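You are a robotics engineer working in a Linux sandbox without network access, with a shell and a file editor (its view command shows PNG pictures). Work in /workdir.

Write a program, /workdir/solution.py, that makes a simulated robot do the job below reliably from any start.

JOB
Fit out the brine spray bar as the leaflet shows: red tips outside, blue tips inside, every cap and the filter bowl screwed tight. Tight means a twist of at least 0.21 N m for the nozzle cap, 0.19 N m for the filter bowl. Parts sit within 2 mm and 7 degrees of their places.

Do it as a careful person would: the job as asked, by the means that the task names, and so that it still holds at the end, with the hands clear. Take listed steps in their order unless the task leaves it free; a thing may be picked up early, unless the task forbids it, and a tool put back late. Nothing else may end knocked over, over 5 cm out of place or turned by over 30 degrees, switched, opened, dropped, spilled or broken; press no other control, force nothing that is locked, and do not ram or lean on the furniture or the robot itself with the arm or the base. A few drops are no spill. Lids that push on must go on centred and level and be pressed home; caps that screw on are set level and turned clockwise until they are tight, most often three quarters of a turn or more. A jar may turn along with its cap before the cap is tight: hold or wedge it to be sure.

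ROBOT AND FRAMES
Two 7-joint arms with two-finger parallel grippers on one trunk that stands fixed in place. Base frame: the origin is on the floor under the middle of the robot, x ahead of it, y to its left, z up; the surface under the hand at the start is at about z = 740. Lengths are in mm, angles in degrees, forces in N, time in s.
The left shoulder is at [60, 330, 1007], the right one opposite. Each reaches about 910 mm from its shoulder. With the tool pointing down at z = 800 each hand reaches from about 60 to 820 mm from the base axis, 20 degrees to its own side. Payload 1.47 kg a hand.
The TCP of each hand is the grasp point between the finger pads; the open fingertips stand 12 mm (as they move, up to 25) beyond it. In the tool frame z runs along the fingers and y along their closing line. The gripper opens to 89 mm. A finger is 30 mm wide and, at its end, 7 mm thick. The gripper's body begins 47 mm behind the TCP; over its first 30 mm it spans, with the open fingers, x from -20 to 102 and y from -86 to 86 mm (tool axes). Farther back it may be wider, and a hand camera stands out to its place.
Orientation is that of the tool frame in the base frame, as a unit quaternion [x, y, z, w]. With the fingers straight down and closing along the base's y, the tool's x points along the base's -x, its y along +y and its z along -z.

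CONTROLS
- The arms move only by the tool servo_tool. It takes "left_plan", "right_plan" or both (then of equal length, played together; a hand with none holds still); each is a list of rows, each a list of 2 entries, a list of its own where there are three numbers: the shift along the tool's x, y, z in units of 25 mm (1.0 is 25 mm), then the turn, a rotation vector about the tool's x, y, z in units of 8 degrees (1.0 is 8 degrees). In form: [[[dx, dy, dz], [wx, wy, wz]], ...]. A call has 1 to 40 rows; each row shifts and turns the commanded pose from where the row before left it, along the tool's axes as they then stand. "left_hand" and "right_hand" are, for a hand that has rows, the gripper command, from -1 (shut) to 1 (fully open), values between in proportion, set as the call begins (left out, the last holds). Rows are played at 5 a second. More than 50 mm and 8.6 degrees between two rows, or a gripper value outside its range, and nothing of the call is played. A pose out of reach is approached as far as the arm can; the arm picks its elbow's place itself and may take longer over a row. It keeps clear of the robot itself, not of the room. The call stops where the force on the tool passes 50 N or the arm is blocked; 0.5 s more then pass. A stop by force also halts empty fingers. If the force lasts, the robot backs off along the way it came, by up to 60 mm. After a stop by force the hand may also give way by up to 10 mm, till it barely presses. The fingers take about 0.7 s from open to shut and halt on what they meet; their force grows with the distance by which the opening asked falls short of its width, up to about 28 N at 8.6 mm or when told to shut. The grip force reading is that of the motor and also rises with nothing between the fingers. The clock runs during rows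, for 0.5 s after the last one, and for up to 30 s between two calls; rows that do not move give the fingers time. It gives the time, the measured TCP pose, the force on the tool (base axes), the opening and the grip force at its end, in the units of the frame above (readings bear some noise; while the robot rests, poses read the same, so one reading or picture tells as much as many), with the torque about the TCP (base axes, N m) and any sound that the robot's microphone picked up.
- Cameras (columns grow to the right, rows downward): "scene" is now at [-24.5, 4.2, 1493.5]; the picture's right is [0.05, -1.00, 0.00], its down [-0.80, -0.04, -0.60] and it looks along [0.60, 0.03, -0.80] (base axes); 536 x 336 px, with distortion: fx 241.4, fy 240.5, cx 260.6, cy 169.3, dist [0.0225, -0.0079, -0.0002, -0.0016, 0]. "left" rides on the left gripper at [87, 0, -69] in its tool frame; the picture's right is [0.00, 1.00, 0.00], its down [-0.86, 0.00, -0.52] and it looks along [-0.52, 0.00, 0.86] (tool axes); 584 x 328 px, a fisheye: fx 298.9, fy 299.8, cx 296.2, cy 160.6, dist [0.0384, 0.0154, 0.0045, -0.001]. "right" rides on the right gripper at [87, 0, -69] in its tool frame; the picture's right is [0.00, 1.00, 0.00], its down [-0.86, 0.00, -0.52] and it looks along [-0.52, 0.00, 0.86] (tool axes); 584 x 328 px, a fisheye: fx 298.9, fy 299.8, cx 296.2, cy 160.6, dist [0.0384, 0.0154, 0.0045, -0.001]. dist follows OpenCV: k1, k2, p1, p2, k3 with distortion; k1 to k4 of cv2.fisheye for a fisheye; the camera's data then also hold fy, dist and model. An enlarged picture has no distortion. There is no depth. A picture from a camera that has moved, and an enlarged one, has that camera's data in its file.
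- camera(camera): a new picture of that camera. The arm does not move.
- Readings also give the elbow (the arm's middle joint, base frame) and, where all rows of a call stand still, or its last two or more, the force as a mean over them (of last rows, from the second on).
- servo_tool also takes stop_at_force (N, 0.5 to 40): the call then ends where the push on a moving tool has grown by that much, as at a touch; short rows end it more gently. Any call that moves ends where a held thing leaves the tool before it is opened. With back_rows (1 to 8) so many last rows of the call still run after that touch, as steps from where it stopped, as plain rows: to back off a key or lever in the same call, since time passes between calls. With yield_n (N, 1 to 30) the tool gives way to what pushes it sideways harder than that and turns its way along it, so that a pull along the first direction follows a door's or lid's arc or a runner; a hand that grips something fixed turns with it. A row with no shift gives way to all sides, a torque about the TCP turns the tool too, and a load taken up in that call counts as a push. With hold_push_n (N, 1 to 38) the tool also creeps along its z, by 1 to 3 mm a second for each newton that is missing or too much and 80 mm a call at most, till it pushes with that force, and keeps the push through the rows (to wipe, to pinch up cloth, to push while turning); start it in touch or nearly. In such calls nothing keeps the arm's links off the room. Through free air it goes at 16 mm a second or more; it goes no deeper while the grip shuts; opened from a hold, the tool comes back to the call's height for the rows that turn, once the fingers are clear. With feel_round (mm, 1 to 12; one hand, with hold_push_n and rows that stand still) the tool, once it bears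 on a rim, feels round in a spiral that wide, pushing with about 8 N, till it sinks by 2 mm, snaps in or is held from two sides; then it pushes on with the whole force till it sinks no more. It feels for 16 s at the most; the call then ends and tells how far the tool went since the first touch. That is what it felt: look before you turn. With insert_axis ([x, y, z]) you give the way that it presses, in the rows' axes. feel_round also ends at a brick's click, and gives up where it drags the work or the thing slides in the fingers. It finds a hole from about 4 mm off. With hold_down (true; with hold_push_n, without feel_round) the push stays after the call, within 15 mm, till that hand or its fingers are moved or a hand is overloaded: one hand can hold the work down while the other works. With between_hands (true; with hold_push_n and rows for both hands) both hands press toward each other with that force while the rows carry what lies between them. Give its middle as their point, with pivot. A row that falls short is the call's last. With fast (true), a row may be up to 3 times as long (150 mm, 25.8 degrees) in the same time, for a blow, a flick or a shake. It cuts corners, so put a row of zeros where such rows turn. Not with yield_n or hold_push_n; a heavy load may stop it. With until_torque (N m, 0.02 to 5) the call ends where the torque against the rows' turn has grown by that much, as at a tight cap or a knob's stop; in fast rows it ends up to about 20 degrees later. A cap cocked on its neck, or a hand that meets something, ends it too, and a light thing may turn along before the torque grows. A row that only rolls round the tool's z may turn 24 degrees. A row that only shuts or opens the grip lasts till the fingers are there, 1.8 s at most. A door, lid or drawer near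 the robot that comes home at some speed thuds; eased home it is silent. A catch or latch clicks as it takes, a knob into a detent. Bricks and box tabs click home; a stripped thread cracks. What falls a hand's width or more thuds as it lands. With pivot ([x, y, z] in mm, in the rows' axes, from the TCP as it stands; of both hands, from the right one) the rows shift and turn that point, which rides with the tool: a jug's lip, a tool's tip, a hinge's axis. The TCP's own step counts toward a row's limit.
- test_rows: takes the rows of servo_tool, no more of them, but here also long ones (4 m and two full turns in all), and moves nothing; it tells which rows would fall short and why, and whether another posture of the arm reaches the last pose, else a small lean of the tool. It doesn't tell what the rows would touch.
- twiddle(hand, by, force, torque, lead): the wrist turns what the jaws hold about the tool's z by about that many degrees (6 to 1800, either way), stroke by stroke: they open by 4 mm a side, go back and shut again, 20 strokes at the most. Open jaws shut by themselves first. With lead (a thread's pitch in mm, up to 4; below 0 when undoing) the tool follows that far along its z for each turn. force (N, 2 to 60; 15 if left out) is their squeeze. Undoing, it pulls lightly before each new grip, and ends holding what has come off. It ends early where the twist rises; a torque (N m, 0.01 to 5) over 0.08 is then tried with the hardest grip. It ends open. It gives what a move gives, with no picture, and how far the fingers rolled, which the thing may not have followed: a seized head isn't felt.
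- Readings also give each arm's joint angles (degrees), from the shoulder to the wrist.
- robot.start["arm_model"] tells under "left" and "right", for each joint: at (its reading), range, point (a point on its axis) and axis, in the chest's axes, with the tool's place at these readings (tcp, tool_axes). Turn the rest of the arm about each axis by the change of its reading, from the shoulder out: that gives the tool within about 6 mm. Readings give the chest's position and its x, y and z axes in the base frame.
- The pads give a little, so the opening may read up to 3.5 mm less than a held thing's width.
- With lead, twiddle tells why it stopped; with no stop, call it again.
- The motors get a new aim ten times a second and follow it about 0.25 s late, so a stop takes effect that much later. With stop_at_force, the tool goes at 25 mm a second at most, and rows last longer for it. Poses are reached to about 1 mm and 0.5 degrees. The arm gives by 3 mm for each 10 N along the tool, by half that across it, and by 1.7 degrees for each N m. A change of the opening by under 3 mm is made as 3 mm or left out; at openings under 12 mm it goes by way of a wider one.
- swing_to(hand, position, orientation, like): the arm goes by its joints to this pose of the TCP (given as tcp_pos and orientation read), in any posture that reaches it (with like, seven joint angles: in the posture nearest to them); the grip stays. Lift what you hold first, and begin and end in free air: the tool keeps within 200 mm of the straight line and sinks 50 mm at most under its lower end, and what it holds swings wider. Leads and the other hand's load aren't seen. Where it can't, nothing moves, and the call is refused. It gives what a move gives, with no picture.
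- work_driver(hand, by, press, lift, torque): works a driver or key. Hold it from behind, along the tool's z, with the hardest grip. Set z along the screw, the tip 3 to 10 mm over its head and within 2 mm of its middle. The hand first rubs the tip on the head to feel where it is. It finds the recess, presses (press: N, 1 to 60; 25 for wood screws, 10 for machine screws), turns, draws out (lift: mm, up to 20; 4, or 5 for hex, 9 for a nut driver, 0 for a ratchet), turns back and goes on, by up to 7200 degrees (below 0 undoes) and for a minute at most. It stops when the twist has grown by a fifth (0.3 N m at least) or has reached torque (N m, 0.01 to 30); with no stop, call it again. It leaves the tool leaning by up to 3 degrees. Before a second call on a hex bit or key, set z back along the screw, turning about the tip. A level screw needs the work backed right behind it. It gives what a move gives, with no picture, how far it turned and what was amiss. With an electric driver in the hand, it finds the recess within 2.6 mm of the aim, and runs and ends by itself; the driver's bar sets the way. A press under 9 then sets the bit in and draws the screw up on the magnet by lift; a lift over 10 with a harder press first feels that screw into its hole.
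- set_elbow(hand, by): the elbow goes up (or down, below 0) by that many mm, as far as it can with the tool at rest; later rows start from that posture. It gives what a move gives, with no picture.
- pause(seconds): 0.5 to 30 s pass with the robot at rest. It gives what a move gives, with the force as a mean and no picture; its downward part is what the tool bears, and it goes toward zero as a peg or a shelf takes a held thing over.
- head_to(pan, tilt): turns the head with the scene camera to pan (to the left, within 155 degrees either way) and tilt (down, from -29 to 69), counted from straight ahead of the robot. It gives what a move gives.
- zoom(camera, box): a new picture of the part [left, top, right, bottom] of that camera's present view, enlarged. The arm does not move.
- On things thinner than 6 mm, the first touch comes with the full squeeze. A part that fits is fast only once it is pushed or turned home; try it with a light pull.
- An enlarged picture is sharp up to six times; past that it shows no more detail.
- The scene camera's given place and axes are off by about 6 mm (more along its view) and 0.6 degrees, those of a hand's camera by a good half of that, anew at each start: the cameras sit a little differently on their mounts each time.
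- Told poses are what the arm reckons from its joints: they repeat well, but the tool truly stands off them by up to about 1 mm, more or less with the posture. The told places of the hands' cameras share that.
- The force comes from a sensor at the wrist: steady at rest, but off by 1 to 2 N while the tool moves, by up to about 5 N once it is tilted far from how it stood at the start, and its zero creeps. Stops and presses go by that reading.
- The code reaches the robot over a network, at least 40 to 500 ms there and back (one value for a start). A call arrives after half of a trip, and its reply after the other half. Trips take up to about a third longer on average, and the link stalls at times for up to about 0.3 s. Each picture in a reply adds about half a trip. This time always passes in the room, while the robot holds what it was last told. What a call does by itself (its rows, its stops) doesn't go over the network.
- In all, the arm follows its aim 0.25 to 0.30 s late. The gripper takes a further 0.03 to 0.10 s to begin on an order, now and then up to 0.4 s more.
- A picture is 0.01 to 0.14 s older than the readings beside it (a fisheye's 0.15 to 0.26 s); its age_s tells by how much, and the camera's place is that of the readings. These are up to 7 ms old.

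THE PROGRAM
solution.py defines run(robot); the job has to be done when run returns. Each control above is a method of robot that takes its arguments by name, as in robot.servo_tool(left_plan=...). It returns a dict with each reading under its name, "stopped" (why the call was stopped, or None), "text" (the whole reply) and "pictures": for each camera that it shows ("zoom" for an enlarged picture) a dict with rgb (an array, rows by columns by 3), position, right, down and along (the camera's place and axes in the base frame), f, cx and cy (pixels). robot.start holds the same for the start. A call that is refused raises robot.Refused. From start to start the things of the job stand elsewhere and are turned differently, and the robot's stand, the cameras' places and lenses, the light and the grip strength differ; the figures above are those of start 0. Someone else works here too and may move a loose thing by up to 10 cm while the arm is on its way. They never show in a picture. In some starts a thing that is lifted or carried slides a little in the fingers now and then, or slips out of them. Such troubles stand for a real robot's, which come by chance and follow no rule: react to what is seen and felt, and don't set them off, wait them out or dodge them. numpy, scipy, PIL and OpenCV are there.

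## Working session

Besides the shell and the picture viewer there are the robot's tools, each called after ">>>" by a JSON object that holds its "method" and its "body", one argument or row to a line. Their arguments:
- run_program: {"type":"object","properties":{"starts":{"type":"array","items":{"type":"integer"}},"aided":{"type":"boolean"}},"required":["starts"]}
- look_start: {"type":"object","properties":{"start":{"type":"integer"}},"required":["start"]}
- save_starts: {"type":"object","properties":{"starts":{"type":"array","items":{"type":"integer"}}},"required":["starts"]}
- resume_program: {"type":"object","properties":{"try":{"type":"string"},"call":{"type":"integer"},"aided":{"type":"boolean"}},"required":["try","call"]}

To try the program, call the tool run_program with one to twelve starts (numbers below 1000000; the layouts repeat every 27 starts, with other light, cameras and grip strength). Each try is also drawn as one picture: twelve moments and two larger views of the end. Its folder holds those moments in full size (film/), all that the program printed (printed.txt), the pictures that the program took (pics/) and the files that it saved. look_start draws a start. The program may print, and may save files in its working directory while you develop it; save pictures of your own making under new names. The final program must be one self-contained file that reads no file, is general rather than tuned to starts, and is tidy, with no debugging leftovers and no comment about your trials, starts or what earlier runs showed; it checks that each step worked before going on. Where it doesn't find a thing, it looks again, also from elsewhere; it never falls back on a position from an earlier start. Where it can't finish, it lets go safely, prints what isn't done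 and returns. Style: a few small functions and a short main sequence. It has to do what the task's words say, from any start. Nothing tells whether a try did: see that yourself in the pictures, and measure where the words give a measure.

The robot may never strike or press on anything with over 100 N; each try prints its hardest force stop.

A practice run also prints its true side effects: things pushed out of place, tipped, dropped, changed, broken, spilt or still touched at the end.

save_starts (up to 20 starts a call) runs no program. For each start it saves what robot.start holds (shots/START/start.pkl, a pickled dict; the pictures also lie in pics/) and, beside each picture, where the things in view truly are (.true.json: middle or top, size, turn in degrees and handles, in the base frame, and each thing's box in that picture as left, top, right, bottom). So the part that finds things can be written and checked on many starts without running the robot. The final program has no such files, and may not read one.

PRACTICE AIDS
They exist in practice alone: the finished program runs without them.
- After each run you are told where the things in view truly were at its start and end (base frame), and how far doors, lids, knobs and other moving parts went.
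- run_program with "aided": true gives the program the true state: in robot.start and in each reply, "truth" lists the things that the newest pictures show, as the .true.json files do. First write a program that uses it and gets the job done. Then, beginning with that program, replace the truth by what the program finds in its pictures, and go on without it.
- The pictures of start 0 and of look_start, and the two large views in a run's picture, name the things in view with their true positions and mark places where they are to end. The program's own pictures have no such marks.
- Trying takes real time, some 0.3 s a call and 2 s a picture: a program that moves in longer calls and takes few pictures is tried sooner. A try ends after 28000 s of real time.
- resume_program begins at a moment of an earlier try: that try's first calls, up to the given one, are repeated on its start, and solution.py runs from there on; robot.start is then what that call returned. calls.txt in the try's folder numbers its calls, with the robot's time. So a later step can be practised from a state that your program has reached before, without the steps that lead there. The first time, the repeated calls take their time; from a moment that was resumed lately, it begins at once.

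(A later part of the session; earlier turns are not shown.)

```bash
cd /workdir && sed -n 1,420p solution.py
```

```text
"""Fits out the brine spray bar: strainers, red tips, blue tips, caps, filter screen, filter bowl.

Lengths are in mm and angles in degrees, in the base frame unless a comment says otherwise.
"""
import heapq
from collections import Counter
from dataclasses import dataclass, replace
from functools import lru_cache
from itertools import chain, product

import cv2
import numpy as np
from scipy.ndimage import gaussian_filter1d, maximum_filter1d
from scipy.optimize import least_squares
from scipy.spatial.transform import Rotation

TABLE = 740.0
UP = np.array([0.0, 0.0, 1.0])


class Trouble(Exception):
    """A step did not work out."""


# ---------------------------------------------------------------- shapes

def unit(vector):
    return vector / np.linalg.norm(vector, axis=-1, keepdims=True)


def heading(degrees):
    angle = np.radians(degrees)
    return np.stack([np.cos(angle), np.sin(angle), 0 * angle], -1)


def bearing(vector):
    return np.degrees(np.arctan2(vector[..., 1], vector[..., 0]))


def spun(vector):
    """The rotation matrix of a rotation vector in degrees."""
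    return Rotation.from_rotvec(vector, degrees=True).as_matrix()


def apart(a, b):
    """The level distance between points."""
    return np.linalg.norm((a - b)[..., :2], axis=-1)


def wrapped(degrees):
    return (degrees + 180) % 360 - 180


def raised(point, z):
    return np.array([point[0], point[1], z])


def corners(boxes):
    """The eight corners of each box (x0, x1, y0, y1, z0, z1)."""
    return np.array([[(x, y, z) for x in b[0:2] for y in b[2:4] for z in b[4:6]] for b in boxes], float)


COLOURED, GREY, HOLLOW = 1, 2, 3


@dataclass(frozen=True)
class Kind:
    """A part as it stands when fitted. Heights count from its foot; mouth, seat and home from the table."""
    name: str
    colour: str
    pieces: tuple           # cone pieces: lower radius, lower height, upper radius, upper height, surface
    disc: tuple             # radius and surface of the disc on its top
    lying: tuple = ()       # on its side: height of its middle over the table and slope of its axis
    holds: tuple = ()       # standing: heights that the pads may hold, and how far the fingertips pass them
    side_holds: tuple = ()  # the same for it on its side
    rights: float = 0       # the tilt from which it drops onto its foot
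    topples: float = 30     # the slope of its axis from which it drops onto its side
    mouth: float = 0        # where its foot is when it meets the bar, ...
    seat: float = 0         # ... when the fingers let go, ...
    home: float = 0         # ... and at the end
    proud: float = 1.5      # how much too high it may look in its place
    pitch: float = 0        # of its thread
    screw_hold: tuple = ()  # the hold for turning it

    @property
    def length(self):
        return self.pieces[-1][3]

    @property
    def radius(self):
        return max(max(piece[0], piece[2]) for piece in self.pieces)

    @property
    def thinnest(self):
        return min(self.length, *(2 * piece[0] for piece in self.pieces))

    def width(self, height):
        return 2 * max(np.interp(height, p[1:4:2], p[0:4:2], 0, 0) for p in self.pieces)


STRAINER = Kind('strainer', 'yellow',
                pieces=((4.7, 0, 5, 2.2, COLOURED), (5, 2.2, 5, 25.6, GREY), (7.5, 25.6, 7.5, 28, COLOURED)),
                disc=(3.5, GREY), lying=(6.4, 5), holds=((27, 7),), side_holds=((27, 4.5),),
                mouth=76, seat=62, home=48, proud=2.5)
RED_TIP = Kind('red tip', 'red',
               pieces=((7.1, 0, 7.5, 2.4, COLOURED), (6, 2.4, 6, 16, COLOURED), (6, 16, 5, 18, COLOURED)),
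               disc=(3, GREY), lying=(6.7, -6), holds=((12, 5),), side_holds=((13, 4),),
               rights=25, mouth=78, seat=76, home=76)
BLUE_TIP = replace(RED_TIP, name='blue tip', colour='blue')
CAP = Kind('cap', 'yellow',
           pieces=((15.7, 0, 15.7, 13, COLOURED), (15, 13, 15, 16, COLOURED)),
           disc=(6.5, HOLLOW), lying=(15.8, 0), holds=((10, 7),), side_holds=((8, 7),),
           rights=30, topples=15, mouth=80, seat=71, home=66, proud=3.5, pitch=2, screw_hold=(10, 13))
SCREEN = Kind('filter screen', 'green',
              pieces=((12.5, 0, 12.5, 4, COLOURED), (12, 4, 12, 56, GREY), (12.5, 56, 12.5, 60, COLOURED)),
              disc=(9.5, HOLLOW), lying=(12.5, 0), holds=((42, 16), (52, 12)), side_holds=((38, 10), (20, 4)),
              mouth=62, seat=52, home=52, proud=2.5)
BOWL = Kind('filter bowl', 'grey',
            pieces=((26.7, 0, 26.7, 16, COLOURED), (25.3, 16, 22.3, 66, COLOURED), (22.3, 66, 18, 68, COLOURED)),
            disc=(1, COLOURED), lying=(25.4, -4), holds=((11, 7),), side_holds=((44, 17), (34, 5), (9, 10)),
            mouth=66, seat=60.5, home=52, proud=4, pitch=2.5, screw_hold=(11, 7))
KINDS = (STRAINER, RED_TIP, BLUE_TIP, CAP, SCREEN, BOWL)
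BORE = Kind('bore of a nozzle', 'shade', pieces=((8.08, 0, 8.08, 0.01, COLOURED),), disc=(1, COLOURED))

# Fixed things as boxes in their own frames: x along the thing, z over the table. Boxes with a square foot are round.
HEAD, NOZZLES, CLAMPS, RIM, RIM_RADIUS = 0, (95, 175, 255, 335), (52, 215, 373), 78, 10.7
BAR = ([(-55, -27, -6, 6, 27, 41), (27, 385, -12.5, 12.5, 21, 47), (380, 396, -15, 15, 19, 49),
        (-27, 27, -27, 27, 0, 50), (-22, 22, -22, 22, 50, 63)]
       + [box for x in NOZZLES for box in ((x - 13, x + 13, -17, 17, 17, 51), (x - 11, x + 11, -11, 11, 51, RIM))]
       + [box for x in CLAMPS for box in ((x - 7, x + 7, -18, 18, 0, 52), (x - 9, x + 9, -42, 42, 0, 6))])
BLOCK = [(-91, 91, -23, 23, 0, 19)]
LEAFLET = [(-215, 215, z / 2 - 3, 200, z, z + 15 + 15 * (z > 45)) for z in (0, 15, 30, 45, *range(60, 270, 30))]


@dataclass
class Fixture:
    """A fixed thing, as it stands on the table."""
    boxes: list
    origin: np.ndarray
    yaw: float

    def world(self, points):
        return self.origin + np.asarray(points, float) @ spun(self.yaw * UP).T

    def columns(self):
        """The room that it takes, seen from above: x, y, yaw, half length, half width, radius and top."""
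        for x0, x1, y0, y1, _, z1 in self.boxes:
            x, y, top = self.world([(x0 + x1) / 2, (y0 + y1) / 2, z1])
            length, width = (x1 - x0) / 2, (y1 - y0) / 2
            yield (x, y, 0, 0, 0, width, top) if length == width else (x, y, self.yaw, length, width, 0, top)


@dataclass(eq=False)
class Part:
    """A part of a kind in a pose. Its axis runs from its foot to its top; the score is how well it was seen."""
    kind: Kind
    middle: np.ndarray
    axis: np.ndarray
    score: float = 0.0

    def at(self, height):
        return self.middle + self.axis * (height - self.kind.length / 2)

    @property
    def tilt(self):
        return np.degrees(np.arccos(np.clip(self.axis[2], -1, 1)))

    @property
    def aloft(self):
        return self.middle[2] > TABLE + 45

    def moved(self, turn, shift):
        return replace(self, middle=turn @ self.middle + shift, axis=turn @ self.axis)

    def ring(self, radius, height, count=48):
        across = unit(np.cross(self.axis, [0.6, 0.64, 0.48]))
        spokes = heading(np.arange(count) * 360 / count)[:, :2] @ [across, np.cross(self.axis, across)]
        return self.at(height) + radius * spokes

    def hull(self):
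        return np.vstack([self.ring(r, h, 16) for p in self.kind.pieces for r, h in (p[0:2], p[2:4])])

    def columns(self):
        radius, length, top = self.kind.radius, self.kind.length / 2, self.hull()[:, 2].max()
        shape = (length, radius, 0) if 30 < self.tilt < 150 else (length * np.hypot(*self.axis[:2]), 0, radius)
        yield (*self.middle[:2], bearing(self.axis), *shape, top)


def standing(kind, foot):
    return Part(kind, foot + UP * kind.length / 2, UP)


def rest_poses(kind, place):
    """The ways in which a part can rest on the table."""
    height, slope = kind.lying
    upright = standing(kind, raised(place, TABLE))
    axes = heading(np.arange(0, 360, 15)) * np.cos(np.radians(slope)) + UP * np.sin(np.radians(slope))
    flipped = [] if kind is SCREEN else [replace(upright, axis=-UP)]
    return [upright] + flipped + [Part(kind, raised(place, TABLE + height), axis) for axis in axes]


# ---------------------------------------------------------------- seeing

# Each colour is a set of bounds (p, q, least, softness) on p * log(R/G) + q * log(B/G), with the table at zero,
# and a mix of R, G and B that rises toward it.
COLOURS = {
    'red': ([(1, 0, 0.5, 0.2), (0, 1, -0.27, 0.08)], (1, -1.3, 0)),
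    'blue': ([(-1, 1, 0.6, 0.2), (0, 1, 0.2, 0.1)], (-1.3, 0, 1)),
    'green': ([(-1, 0, 0.25, 0.12), (0, -1, -0.1, 0.08)], (-1, 1, 0)),
    'yellow': ([(-1, -1, 0.18, 0.1), (1, 0, 0.03, 0.06)], (0.5, 0.5, -1)),
    'wood': ([(1, 0, 0.16, 0.04), (0, -1, 0.05, 0.04), (1, 1, -0.2, 0.06)], None),
    'grey': ([(1, 1, 0.1, 0.05), (1, -1, -0.16, 0.05), (-1, 1, -0.2, 0.05)], (1.2, -1.9, 1.2)),
    'table': ([(1, 1, -0.16, 0.05), (-1, -1, -0.1, 0.05), (1, -1, -0.12, 0.05), (-1, 1, -0.13, 0.05)], None),
}
TABLE_TONES = (-0.11, -0.14, 5.0)   # in a camera without a colour cast


def tones(rgb):
    """For each pixel: log(R/G), log(B/G) and the log of its brightness."""
    red, green, blue = np.log(cv2.GaussianBlur(rgb.astype(np.float32), (0, 0), 0.8) + 6).transpose(2, 0, 1)
    return np.array([red - green, blue - green, np.max([red, green, blue], 0)])


def table_tones(image, earlier):
    """The table's tones in a picture. A camera keeps its colour cast, so its earlier pictures tell what to expect."""
    a, b, value = image
    greenish = (a + b < -0.1) & (a + b > -0.5) & (abs(a - b) < 0.4) & (value > 4.1)
    if greenish.mean() > 0.2:
        earlier.append(np.median(image[:, greenish], 1))
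    usual = np.median(earlier, 0)
    table = (np.hypot(a - usual[0], b - usual[1]) < 0.07) & (value > 4.1)
    return np.float32(np.median(image[:, table], 1) if table.mean() > 0.05 else usual)


class View:
    """An enlarged picture. The mount holds the camera's shift and turn from its told place, in its own axes."""

    def __init__(self, picture, mount, tints, hidden):
        self.f, self.centre = picture['f'], np.array([picture['cx'], picture['cy']])
        self.told = np.array(picture['position']), np.array([picture[k] for k in ('right', 'down', 'along')]).T
        self.mount, self.hidden = mount, hidden
        image = tones(picture['rgb'])
        tint = table_tones(image, tints)
        self.a, self.b, self.value = image - tint[:, None, None]
        self.blind = self.cover(hidden, 3).astype(np.float32)
        self.balanced = picture['rgb'] * np.exp(-np.float32([tint[0], 0, tint[1]]) - tint[2])

    def frame(self):
        position, axes = self.told
        return position + axes @ self.mount[:3], axes @ spun(self.mount[3:])

    def project(self, points):
        position, axes = self.frame()
        local = (points - position) @ axes
        return self.centre + self.f * local[..., :2] / np.maximum(local[..., 2:], 5)

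    def ground(self, pixel, z):
        position, axes = self.frame()
        ray = axes @ np.append((pixel - self.centre) / self.f, 1)
        return position + ray * (z - position[2]) / ray[2]

    def scale(self, point):
        """Pixels to a millimetre at a point."""
        position, axes = self.frame()
        return self.f / max((point - position) @ axes[:, 2], 5)

    def fill(self, image, points, value, corner=0):
        pixels = np.clip(self.project(points) - corner, -6e4, 6e4)
        pixels += 0.5 * unit(pixels.mean(0) - pixels + 1e-9)
        cv2.fillConvexPoly(image, cv2.convexHull((pixels * 16).astype(np.int32)), value, shift=4)

    def cover(self, solids, margin=0):
        """The pixels that convex solids take up."""
        image = np.zeros(self.value.shape, np.uint8)
        for points in solids:
            self.fill(image, points, 1)
        return cv2.dilate(image, np.ones((2 * margin + 1,) * 2, np.uint8)) > 0

    def evidence(self, colour):
        """For each pixel, from 1 (has the colour) by 0 (can't tell) to -1."""
        lit = np.clip((self.value + 1.0) / 0.3, 0, 1)
        if colour == 'shade':
            image = np.minimum(self.value, -0.7)
        elif colour == 'dim':
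            image = np.clip((-0.35 - self.value) / 0.15, -1, 1)
        elif colour == 'black':
            image = np.clip(np.minimum(-0.5 - self.value, 2 * (self.a + self.b + 0.05)) / 0.15, -1, 1)
        else:
            bounds = [(p * self.a + q * self.b - least) / soft for p, q, least, soft in COLOURS[colour][0]]
            image = np.clip(np.min(bounds, 0), -1, 1)
            image = image * np.where((image > 0) & (colour not in ('grey', 'table')), self.value > -2, lit)
        return np.where(self.cover(self.hidden), 0, image).astype(np.float32)

    def strength(self, colour):
        """A picture whose steepest rise lies on the edge of things of that colour."""
        return -self.value if colour == 'shade' else self.balanced @ np.array(COLOURS[colour][1], np.float32)


def sample(image, pixels):
    pixels = pixels.astype(np.float32)
    return cv2.remap(image, pixels[..., 0], pixels[..., 1], cv2.INTER_LINEAR) if pixels.size else pixels[..., 0]


def locate(views, marks, middle, span, step, yaws):
    """Finds where marks (x, y, z over the table, colour, weight) suit the pictures best: origin, yaw, score."""
    extent = max(np.hypot(mark[0], mark[1]) for mark in marks)
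    inner, outer = int(span / step), int((span + extent) / step) + 2
    steps = np.arange(-outer, outer + 1) * step
    grid = np.stack(np.meshgrid(steps, steps, [0.0], indexing='ij'), -1)[:, :, 0] + raised(middle, TABLE)
    maps = {}
    for z, colour in {mark[2:4] for mark in marks}:
        layers = np.array([sample(view.evidence(colour), view.project(grid + UP * z)) for view in views])
        maps[z, colour] = cv2.blur(layers.sum(0) / np.maximum((layers != 0).sum(0), 1).astype(np.float32), (3, 3))
    best, size = (None, 0, -np.inf), 2 * inner + 1
    for yaw in yaws:
        offsets = np.rint(np.array([mark[:2] for mark in marks]) @ spun(yaw * UP)[:2, :2].T / step).astype(int)
        total = np.zeros((size, size), np.float32)
        for (i, j), mark in zip(offsets + outer - inner, marks):
            total += mark[4] * maps[mark[2:4]][i:i + size, j:j + size]
        i, j = np.unravel_index(total.argmax(), total.shape)
        if total[i, j] > best[2]:
            best = grid[i + outer - inner, j + outer - inner], yaw, total[i, j]
    return best[0], best[1], best[2] / sum(abs(mark[4]) for mark in marks)


BAR_MARKS = ([(x, y, 60, 'black', 1) for x, y in ((0, 0), (14, 0), (-14, 0), (0, 14), (0, -14))]
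             + [(x, y, z, 'black', 1) for x in NOZZLES for y, z in ((0, 76), (-9, 48), (9, 48))]
             + [(x, y, 48, 'green', 1) for x in CLAMPS for y in (-10, 0, 10)]
             + [(x, 0, 44, 'green', -1) for x in (135, 295)] + [(x, 0, 44, 'table', -1) for x in (135, 295)]
             + [(x, y, 0, 'table', 0.5) for x in (0, 135, 295, 400) for y in (-75, 95)])
BLOCK_MARKS = [(x * (90 + d * end), y * (22 + d * (not end)), 18, 'wood', -np.sign(d))
               for d in (-12, -3, 3, 12) for side in (-1, 1)
               for x, y, end in [(x, side, False) for x in (-0.95, -0.5, 0, 0.5, 0.95)]
               + [(side, y, True) for y in (-0.6, 0, 0.6)]]
LEAFLET_MARKS = ([(x, y, 0, 'table', w) for x in range(-200, 201, 50) for y, w in ((-20, 1), (-5, 1))]
                 + [(x, z / 2, z, 'grey', 1) for x in range(-200, 201, 50) for z in (6, 20)]
                 + [(side * x, z / 2, z, 'grey', w) for side in (-1, 1) for z in (10, 30, 50)
                    for x, w in ((190, 1), (204, 1), (216, -1), (230, -1))])


def place_fixture(views, boxes, marks, middle, span, yaws):
    """A coarse search, then a fine one; None if the thing isn't there."""
    origin, yaw, _ = locate(views, marks, middle, span, 5, yaws)
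    origin, yaw, score = locate(views, marks, origin, 20, 1.5, yaw + np.arange(-3, 3.1, 0.5))
    return Fixture(boxes, origin, yaw) if score > 0.55 else None


def paint(view, part, corner=0, shape=None):
    """The part's surfaces as the view would show them."""
    image = np.zeros(shape or view.value.shape, np.uint8)
    sight = view.frame()[0] - part.at(0)
    eye, kind = sight @ part.axis, part.kind
    for r0, h0, r1, h1, surface in sorted(kind.pieces, key=lambda p: -abs(eye - (p[1] + p[3]) / 2)):
        view.fill(image, np.vstack([part.ring(r0, h0), part.ring(r1, h1)]), surface, corner)
    if eye > kind.length or (kind is CAP and unit(sight) @ part.axis < -0.75):
        view.fill(image, part.ring(kind.disc[0], kind.length), kind.disc[1], corner)
    elif eye < 0 and kind is SCREEN:
        view.fill(image, part.ring(kind.disc[0], 0), kind.disc[1], corner)
    return image


def window(image, corner, shape):
    """A part of a picture, with zeros beyond its edge."""
    return cv2.warpAffine(image, np.float32([[1, 0, -corner[0]], [0, 1, -corner[1]]]), shape[::-1],
                          flags=cv2.INTER_NEAREST)


def slide(view, part, colour, grey, span):
    """Shifts a part on its level to where it explains the evidence best; its score is the area explained."""
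    pixels = view.project(part.hull())
    corner = np.floor(pixels.min(0)).astype(int)
    shape = tuple(np.ceil(pixels.max(0) - corner + 1).astype(int)[::-1])
    pad, surfaces = int(span * view.scale(part.middle)), paint(view, part, corner, shape)
    around = (shape[0] + 2 * pad, shape[1] + 2 * pad)
    total = sum(cv2.matchTemplate(window(image, corner - pad, around), weights.astype(np.float32), cv2.TM_CCORR)
                for image, weights in ((colour, (surfaces == COLOURED) - 0.5 * (surfaces > COLOURED)),
                                       (grey, 0.5 * (surfaces == GREY))))
    _, score, _, place = cv2.minMaxLoc(total)
    middle = view.ground(view.project(part.middle) + place - pad, part.middle[2])
    return replace(part, middle=middle, score=score)


def outline(view, part):
    """Points on the edge of a part's coloured surfaces, with their outward normals in the picture."""
    kind, sight = part.kind, view.frame()[0] - part.middle
    rings = {p[i:i + 2] for p in kind.pieces for i in (0, 2)} | {(kind.disc[0], kind.length)}
    points = [part.ring(r, h) for r, h in rings]
    tangents = [np.cross(part.axis, ring - part.middle) for ring in points]
    toward = sight - part.axis * (sight @ part.axis)
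    distance = np.linalg.norm(toward) + 1e-6
    for r0, h0, r1, h1, _ in kind.pieces:
        cosine = (r0 + (r1 - r0) / (h1 - h0) * (sight @ part.axis + kind.length / 2 - h0)) / distance
        for side in (-1, 1) if abs(cosine) < 1 else ():
            spoke = (cosine * toward + side * np.sqrt(1 - cosine ** 2) * np.cross(part.axis, toward)) / distance
            ends = part.at(h0) + r0 * spoke, part.at(h1) + r1 * spoke
            points.append(np.linspace(*ends, int((h1 - h0) / kind.radius * 6) + 3)[1:-1])
            tangents.append(np.tile(ends[1] - ends[0], (len(points[-1]), 1)))
    points = np.vstack(points)
    pixels = view.project(points)
    normals = unit(view.project(points + 0.1 * unit(np.vstack(tangents))) - pixels + 1e-9) @ [[0, 1], [-1, 0]]
    surfaces = paint(view, part)
    sides = [np.clip(np.rint(pixels + side * 2 * normals).astype(int), 0, np.array(surfaces.shape[::-1]) - 1)
             for side in (-1, 1)]
    back, front = [surfaces[p[:, 1], p[:, 0]] for p in sides]
    keep = ((back == COLOURED) != (front == COLOURED)) & (back != HOLLOW) & (front != HOLLOW)
    return points[keep], (normals * np.where(back == COLOURED, 1, -1)[:, None])[keep]


def find_edges(view, colour, points, normals, span):
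    """Looks along the normals for where the colour falls off: points, normals and pixels of the edges found."""
    if len(points) == 0:
        return points, normals, normals
    pixels, reach = view.project(points), max(span * view.scale(points[0]), 3.5)
    steps = np.arange(-reach - 3, reach + 3, 0.25)
    lines = pixels[:, None] + steps[:, None] * normals[:, None]
    sideways = (normals @ [[0, 1], [-1, 0]])[:, None]

    def falling(image):
        profile = np.mean([sample(image, lines + k * sideways) for k in (-2, -1, 0, 1, 2)], 0)
        return -4 * gaussian_filter1d(profile, 4, axis=1, order=1, mode='nearest')
```

```bash
cd /workdir && sed -n 420,800p solution.py
```

```text
        return -4 * gaussian_filter1d(profile, 4, axis=1, order=1, mode='nearest')

    fall = falling(view.strength(colour))
    if colour == 'grey':
        fall = (fall + abs(falling(view.value))) * (sample(view.blind, lines) == 0)
    index = (fall * np.exp(-0.5 * (steps / reach) ** 2)).argmax(1)
    found = pixels + steps[index, None] * normals
    inside = ((lines[:, [0, -1]] > 2) & (lines[:, [0, -1]] < np.array(view.blind.shape[::-1]) - 3)).all((1, 2))
    good = inside & (abs(steps[index]) < reach) & (fall[np.arange(len(fall)), index] > 0.012)
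    return points[good], normals[good], found[good]


def refine(view, part, give, sway, axes=np.eye(3), spans=(3, 1.5, 0.8, 0.5), lowest=0):
    """Fits a part's outline to the picture. Along the axes it may move by about give and turn by about sway.

    What lies below lowest to begin with is hidden. The score is the share of the outline that lies on an edge.
    """
    state, fitted, share = np.zeros(6), part, 0.0
    prior = np.diag(1 / np.array([*give, *sway], float) ** 2)
    for span in spans:
        wanted, normals = outline(view, fitted)
        visible = wanted[:, 2] - fitted.middle[2] > lowest - part.middle[2]
        visible &= sample(view.blind, view.project(wanted)[None])[0] == 0
        points, normals, pixels = find_edges(view, part.kind.colour, wanted[visible], normals[visible], span)
        if len(points) < 8:
            return replace(fitted, score=0.0)
        scale, now = view.scale(fitted.middle), view.project(points)
        errors = ((pixels - now) * normals).sum(1) / scale
        by_shift = np.stack([((view.project(points + 0.1 * a) - now) * normals).sum(1) for a in axes.T], 1) * 10 / scale
        slopes = np.hstack([by_shift, np.radians(np.cross((points - fitted.middle) @ axes, by_shift))])
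        noise, change = max(0.15, 0.7 / scale, part.kind.radius / 90), np.zeros(6)
        for tolerance in np.geomspace(max(span, noise), max(span / 5, noise), 6):
            weights = 0.2 / noise ** 2 / (1 + ((errors - slopes @ change) / tolerance) ** 2) ** 2
            change = np.linalg.solve(slopes.T * weights @ slopes + prior, slopes.T @ (weights * errors) - prior @ state)
        state += change
        share = (abs(errors - slopes @ change) < 2.5 * noise).sum() / visible.sum()
        fitted = replace(part, middle=part.middle + axes @ state[:3], axis=spun(axes @ state[3:]) @ part.axis)
    return replace(fitted, score=share)


def shown(view, part, blind):
    """The share of a part that a view can show."""
    return sample((~blind).astype(np.float32), view.project(part.hull())[None]).mean()


def surroundings(view, part):
    """Masks of a part's coloured surfaces and of a band round the part."""
    surfaces, scale = paint(view, part), view.scale(part.middle)
    distance = cv2.distanceTransform((surfaces == 0).astype(np.uint8), cv2.DIST_L2, 3) - 1 - scale
    return surfaces == COLOURED, (distance > 0) & (distance < (3 + part.kind.radius / 3) * scale)


def likeness(view, part, colour):
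    """Up to 1: how well a part's surfaces have its colour, and their surroundings don't."""
    inside, band = surroundings(view, part)
    return (colour[inside] > 0).sum() / (inside.sum() + 1) - (colour[band] > 0).sum() / (band.sum() + 1)


def recognise(view, kinds, pixel, colour, grey):
    """The part, at rest on the table, that explains a patch of colour best. In doubt it stands upright."""
    guesses = []
    for kind in kinds:
        poses = rest_poses(kind, view.ground(pixel, TABLE + kind.length / 2))
        first = [slide(view, part, colour, grey, kind.length * 0.6) for part in poses]
        best = first[:2] + sorted(first[2:], key=lambda part: -part.score)[:4]
        guesses += [slide(view, part, colour, grey, 4) for part in best]
    if BOWL in kinds:
        fits = [refine(view, part, (6, 6, 0.1), (0.2, 0.2, 15), spans=(8, 4, 2, 1)) for part in guesses]
        return max(fits, key=lambda part: part.score)
    doubt = 0.02 + 0.3 / view.scale(guesses[0].middle) ** 2
    best = max(guesses, key=lambda part: part.score + abs(part.score) * doubt * (part.tilt < 1))
    twins = [replace(best, axis=best.axis * [-1, -1, 1])] if best.kind.rights and 30 < best.tilt < 150 else []
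    return max((refine(view, part, (3, 3, 0.1), (0.2, 0.2, 10)) for part in [best] + twins), key=lambda fit: fit.score)


def find_askew(views, part):
    """A part in any pose near where it should stand, by the crossing of its lines of sight in two views."""
    evidence = [(view.evidence(part.kind.colour), view.evidence('grey')) for view in views]
    eyes, guesses = np.array([view.frame()[0] for view in views]), []
    for tilt, direction in [(0, 0), *product((25, 50, 75), range(0, 360, 30))]:
        guess = replace(part, axis=spun(tilt * heading(direction)) @ UP)
        fits = [slide(view, guess, *images, 25) for view, images in zip(views, evidence)]
        across = [np.eye(3) - np.outer(ray, ray) for ray in unit([fit.middle for fit in fits] - eyes)]
        middle = np.linalg.solve(sum(across) + 1e-3 * np.eye(3), sum(map(np.dot, across, eyes - part.middle)))
        guesses.append(replace(guess, middle=part.middle + middle, score=sum(fit.score for fit in fits)))
    fits = sorted(guesses, key=lambda guess: -guess.score)[:5]
    for view in 2 * views:
        fits = [refine(view, fit, (0.8, 0.8, 0.8), (8, 8, 8)) for fit in fits]
    return max(fits, key=lambda fit: fit.score)


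def beyond(table):
    """The pixels outside the outline of the table's."""
    image, points = np.ones(table.shape, np.uint8), cv2.findNonZero(cv2.erode(table.astype(np.uint8), np.ones((7, 7))))
    return image > 0 if points is None else cv2.fillConvexPoly(image, cv2.convexHull(points), 0) > 0


def detect(view, solids):
    """The parts that lie on the table in a view. Solids are known things that may hide them or mimic them."""
    covered, table, parts = view.cover([*solids, *view.hidden], 1), view.evidence('table') > 0, []
    known = covered | beyond(table)
    grey = np.maximum(view.evidence('grey'), view.evidence('dim').clip(-1, 0.3)) * ~known
    for name in dict.fromkeys(kind.colour for kind in KINDS):
        colour, strength = view.evidence(name) * (covered | ~known | (name != 'grey')), view.strength(name)
        fresh = (colour > 0.3) & ~known
        for _ in range(25):
            _, labels, stats, middles = cv2.connectedComponentsWithStats(fresh.astype(np.uint8))
            if len(stats) < 2:
                break
            index = stats[1:, cv2.CC_STAT_AREA].argmax() + 1
            patch, scale = labels == index, view.scale(view.ground(middles[index], TABLE))
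            border = (cv2.dilate(patch.astype(np.uint8), np.ones((15, 15))) > 0) & ~patch & ~known
            fits = (600 if name == 'grey' else 25) < patch.sum() / scale ** 2 < 9000
            if fits and 0.4 < scale < 9 and table[border].sum() > 0.25 * border.sum():
                level = 5 * strength / np.percentile(strength[patch], 90) - 1.8
                keen = colour if name == 'grey' else np.clip(np.minimum(colour, level), -1, 1).astype(np.float32)
                keen = np.where(known, np.maximum(keen * (name not in ('green', 'grey')), -0.05), keen)
                part = recognise(view, [kind for kind in KINDS if kind.colour == name], middles[index], keen, grey)
                band, spot = surroundings(view, part)[1] & ~known, view.cover([part.hull()], int(scale + 1))
                edges, part.score = part.score * shown(view, part, covered), likeness(view, part, colour)
                sure = edges > 0.6 and part.score > 0.25 if part.kind is BOWL else part.score > 0.4
                if sure and table[band].sum() > 0.45 * band.sum() and (spot & patch).any():
                    parts.append(part)
                    colour[spot], patch = 0, spot
            fresh &= ~patch
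    return parts


def slide_landmark(view, mark):
    """Shifts a nozzle's bore or a standing part by up to 15 mm, to where it suits a view best."""
    if mark.kind is not BORE:
        return slide(view, mark, view.evidence(mark.kind.colour), view.evidence('grey'), 15)
    steps = np.arange(-135, 136) * 0.2
    grid = np.stack(np.meshgrid(steps, steps, [0.0]), -1)[:, :, 0]
    outside = np.linalg.norm(grid[75:-75, 75:-75], axis=2)[..., None] - [BORE.radius, RIM_RADIUS]
    rings = outside * np.exp(-0.5 * (outside / 0.3) ** 2) @ [1, 0.7]
    rings -= abs(rings) * rings.sum() / abs(rings).sum()
    image = sample(view.evidence('shade'), view.project(mark.middle + grid))
    _, score, _, (column, row) = cv2.minMaxLoc(cv2.matchTemplate(image, rings.astype(np.float32), cv2.TM_CCORR))
    return replace(mark, middle=mark.middle + grid[row + 60, column + 60], score=score)


def adjust(mount, sightings):
    """Sets a camera's mount so that its sightings (view, number, landmark) agree. Gives each number's place.

    The shift along the view is found first, from how large the landmarks look.
    """
    def suits(shift):
        mount[2] = shift
        return sum(slide_landmark(view, mark).score for view, _, mark in sightings)

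    mount[2] = max(range(-28, 29, 2), key=suits)
    edges, starts = [], {}
    for view, number, mark in sightings:
        found = refine(view, slide_landmark(view, mark), (2, 2, 1), (0.1, 0.1, 0.1), spans=(0.8, 0.6, 0.5))
        if found.score > 0.6:
            points, normals, pixels = find_edges(view, mark.kind.colour, *outline(view, found), 0.5)
            points = points - found.middle + UP * mark.middle[2]
            edges.append((view, number, points, normals / view.scale(found.middle), pixels))
            starts[number] = found.middle[:2]
    if len(edges) < 4:
        raise Trouble('a hand camera saw too few landmarks')

    def places(values):
        return dict(zip(starts, values[6:].reshape(-1, 2)))

    def misfit(values):
        mount[:] = values[:6]
        errors = [((view.project(points + raised(places(values)[number], 0)) - pixels) * normals).sum(1)
                  for view, number, points, normals, pixels in edges]
        return np.append(0.2 * np.arcsinh(np.concatenate(errors) / 0.2), mount / [3, 3, 7, 0.25, 0.25, 0.25])

    best = least_squares(misfit, np.append(mount, list(starts.values()))).x
    if np.median(abs(misfit(best))) > 0.3:
        raise Trouble('the views of a hand camera do not agree')
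    return places(best)

# ---------------------------------------------------------------- the hands
# A pose is x, y, z, yaw, roll and lean. Without roll and lean the fingers point down; lean raises the camera.

HIGH = TABLE + 310   # the height at which a hand is over everything on the table
OPEN = 89.0          # between the open fingers
REACH = 646.0        # from the shoulder to the wrist


def tool_axes(pose):
    return Rotation.from_euler('ZXY', pose[3:] + [0, 0, 180], degrees=True).as_matrix()


def shifted(pose, shift):
    return np.append(pose[:3] + shift, pose[3:])


def fingertip(width):
    """How far the fingertips stand beyond the TCP."""
    return np.sqrt(55 ** 2 - (width / 2 - 9) ** 2) - 29.9


def hand_boxes(width):
    """The fingers, the gripper's body, the camera and the wrist, in the tool's axes."""
    tip, inner = fingertip(width), width / 2
    finger = (15, 7.5, 38, 0), (9, 14, 38, 9), (16, 22, 55, 36), (16, 38, 75, 50), (9, 53, 95, 60)
    return ([(-x, x, side * inner, side * (inner + y), tip - top, tip - bottom)
             for x, y, top, bottom in finger for side in (-1, 1)]
            + [(-21, 21, -50, 50, -75, -47), (-40, 40, -52, 52, -160, -72), (-57, 104, -25, 25, -115, -73),
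               (70, 104, -20, 20, -90, -47), (-45, 45, -45, 45, -290, -160)])


@lru_cache(maxsize=None)
def hand_points(width):
    """Points on the hand's surface, dense at the fingers."""
    clouds = []
    for number, box in enumerate(hand_boxes(width)):
        gap = 5 if number < 4 else 10 if box[5] > -50 else 18
        lines = [np.linspace(a, b, int(abs(b - a) / gap) + 2) for a, b in zip(box[::2], box[1::2])]
        grid = np.stack(np.meshgrid(*lines), -1).reshape(-1, 3)
        clouds.append(grid[((grid == box[::2]) | (grid == box[1::2])).any(1)])
    return np.vstack(clouds)


def rows_along(poses):
    """The rows of servo_tool that lead from each pose to the next."""
    frames = [tool_axes(pose) for pose in poses]
    return [[((b - a)[:3] @ frame / 25).tolist(),
             (Rotation.from_matrix(frame.T @ after).as_rotvec(degrees=True) / 8).tolist()]
            for a, b, frame, after in zip(poses, poses[1:], frames, frames[1:])]


class Hand:
    """One arm with its gripper and camera, the part that it holds, and the nozzles' seats as it has measured them."""

    def __init__(self, robot, side):
        start = robot.start
        self.robot, self.side, self.sign = robot, side, 1 if side == 'left' else -1
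        self.shoulder = start['chest position'] + start['arm_model'][side]['point'][0] @ np.array(start['chest axes'])
        self.rest = raised(self.shoulder + 330 * heading(start['head pan, tilt'][0] + 55 * self.sign), HIGH)
        self.mount, self.held, self.seats, self.parked = np.zeros(6), None, {}, False
        self.read(start)
        camera, axes = start['pictures'][side], tool_axes(self.pose)
        self.eye = (camera['position'] - self.pose[:3]) @ axes
        self.eye_axes = np.array([camera[name] for name in ('right', 'down', 'along')]) @ axes
        self.f, self.centre = camera['f'], np.array([camera['cx'], camera['cy']])
        self.size, self.tints = np.array(camera['rgb'].shape[1::-1]), [TABLE_TONES]
        table_tones(tones(camera['rgb']), self.tints)

    def read(self, reply, aim=None):
        """Takes in the readings. The commanded pose is kept, since the arm stops a little short of it."""
        position = np.array(reply[self.side + '_tcp_pos'])
        angles = Rotation.from_quat(reply[self.side + '_orientation']).as_euler('ZXY', degrees=True) - [0, 0, 180]
        self.joints = reply[self.side + '_joint angles']
        near = np.array([self.azimuth(position) + 180 + self.sign * self.joints[6], 0, 0])
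        self.pose = np.append(position, near + wrapped(angles - near))
        play = np.repeat([0.8, 0.25], 3) * (not reply.get('stopped'))
        self.aim = self.pose if aim is None else np.clip(aim, self.pose - play, self.pose + play)
        self.width, self.twist = reply[self.side + '_width'], reply[self.side + '_torque'][2]

    def azimuth(self, point):
        return bearing(point[:3] - self.shoulder)

    def yaws(self, point, along):
        """The yaws that the wrist can take over a point, in steps from a direction."""
        return along + np.round(self.azimuth(point) - along, -1) + np.arange(20, 341, 10)

    def stretch(self, pose):
        """How far the wrist is from the shoulder, and how far it is rolled."""
        x, y, z = (pose[:3] - self.shoulder) @ tool_axes(pose) - [0, 0, 247]
        return np.hypot(np.hypot(x, y) - 76, z), abs(np.degrees(np.arctan2(y, x)))

    def strain(self, pose):
        """Zero within easy reach, growing toward the arm's limits and infinite beyond them."""
        stretch, roll = self.stretch(pose)
        if not 130 < stretch < REACH or roll > 161:
            return np.inf
        across = -self.sign * self.azimuth(pose)
        return max(stretch - 605, 230 - stretch, 0) / 15 + max(roll - 130, 0) / 30 + max(across - 40, 0) / 2

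    def strain_over(self, point):
        return self.strain(np.array([*point[:2], TABLE + 110, self.azimuth(point) + 180, 0, 0]))

    def within_reach(self, pose, spare=0):
        """Draws a pose in that would straighten the arm, since the elbow does not come back from there."""
        return shifted(pose, -heading(self.azimuth(pose)) * max(self.stretch(pose)[0] + spare - REACH, 0))

    def route(self, poses, step=45.0, turn=7.5):
        """Poses in even steps through the given ones, on arcs round the shoulder."""
        way = [poses[0]]
        for a, b in zip(poses, poses[1:]):
            angles = self.azimuth(a), self.azimuth(b)
            radii = apart(a[:3], self.shoulder), apart(b[:3], self.shoulder)
            length = np.linalg.norm([np.radians(angles[1] - angles[0]) * max(radii), radii[1] - radii[0], (b - a)[2]])
            count = int(max(length / step, np.linalg.norm((b - a)[3:]) / turn)) + 1
            steps = np.linspace([*angles[:1], *radii[:1], *a[2:]], [*angles[1:], *radii[1:], *b[2:]], count + 1)
            way += [np.append((self.shoulder + heading(s[0]) * s[1])[:2], s[2:]) for s in steps[1:]]
        return way

    def can_follow(self, poses):
        rows = rows_along(self.route([self.aim, *poses], 200, 40))[:40]
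        try:
            return 'hand would fall short' not in self.robot.test_rows(**{self.side + '_plan': rows})['text']
        except self.robot.Refused:
            return False

    def move(self, *poses, step=45.0, turn=7.5, rest=2, **options):
        """Goes through poses. Tells whether it was stopped."""
        way = [self.aim, *map(self.within_reach, self.route([self.aim, *poses], step, turn)[1:])]
        rows = rows_along(way + [way[-1]] * rest)
        for first in range(0, len(rows), 40):
            reply = self.robot.servo_tool(**{self.side + '_plan': rows[first:first + 40]}, **options)
            if reply['stopped']:
                break
        self.read(reply, way[-1])
        self.parked = False
        if self.held and self.width < self.held.kind.thinnest - 4:
            name, self.held = self.held.kind.name, None
            raise Trouble(f'the {name} slipped out of the fingers')
        return bool(reply['stopped'])

    def go(self, *poses):
        """Goes through free air."""
        if self.move(*poses) or np.linalg.norm(self.pose - self.within_reach(poses[-1])) > 10:
            if self.joints[5] < 0:
                self.move(shifted(self.aim, 60 * UP))
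                self.unfold()
            raise Trouble(f'the {self.side} hand did not get to where it was sent')

    def unfold(self):
        """Swings the arm to its rest in the plain posture, for when the shoulder or the wrist has wound round."""
        azimuth = self.azimuth(self.rest)
        turn = Rotation.from_matrix(tool_axes(np.append(self.rest, [azimuth + 180, 0, 0])))
        self.read(self.robot.swing_to(hand=self.side, position=self.rest.tolist(), orientation=turn.as_quat().tolist(),
                                      like=[-self.sign * azimuth, -34, 0, 130, 0, 80, 0]))

    def feel(self, pose, step=5.0, force=4):
        """Goes gently toward a pose. Tells whether it touched something."""
        return self.move(pose, step=step, rest=0, stop_at_force=force)

    def settle(self, pose):
        """Comes down on a pose exactly. The joints move in notches, so the readings on the way are averaged."""
        for count in range(1, 5):
            if self.feel(shifted(pose, (4 - count) * UP)):
                return True
            self.aim = self.aim + (self.pose - self.aim) / count

    def raise_elbow(self):
        """Undoes the twist that the forearm gathers as the elbow sinks."""
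        if abs(self.joints[4]) > 30:
            self.read(self.robot.set_elbow(hand=self.side, by=200), self.aim)

    def grip(self, width):
        self.move(**{self.side + '_hand': 2 * min(width / OPEN, 1) - 1})

    def carried(self, pose):
        """The held part as it stands with the hand at a pose."""
        return self.held.moved(tool_axes(pose), pose[:3])

    def hold(self, part):
        axes = tool_axes(self.pose)
        self.held = part.moved(axes.T, -self.pose[:3] @ axes)

    def look(self, point=None, radius=None):
        """An enlarged picture of a radius round a point, or else a wide one."""
        axes, middle, half = tool_axes(self.pose), self.centre, 210
        if point is not None:
            x, y, z = self.eye_axes @ ((point - self.pose[:3]) @ axes - self.eye)
            middle = middle + self.f * np.arctan2(np.hypot(x, y), z) * unit(np.array([x, y]) + 1e-9)
            half = np.clip(self.f * np.arctan(radius / np.linalg.norm([x, y, z])), 50, 160)
            middle = np.clip(middle, half, self.size - half)
        box = np.clip([middle - half, middle + half], 0, self.size).astype(int).ravel().tolist()
        picture = self.robot.zoom(camera=self.side, box=box)['pictures']['zoom']
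        place = self.pose[:3] + self.eye_axes @ self.eye @ [picture[name] for name in ('right', 'down', 'along')]
        fingers = corners(hand_boxes(self.width)[:11]) @ axes.T + self.pose[:3]
        return View(dict(picture, position=place), self.mount, self.tints, fingers)


# ---------------------------------------------------------------- what is where

def columns_of(things):
    return np.array([column for thing in things for column in thing.columns()]).reshape(-1, 7)


def gaps(columns, points):
```

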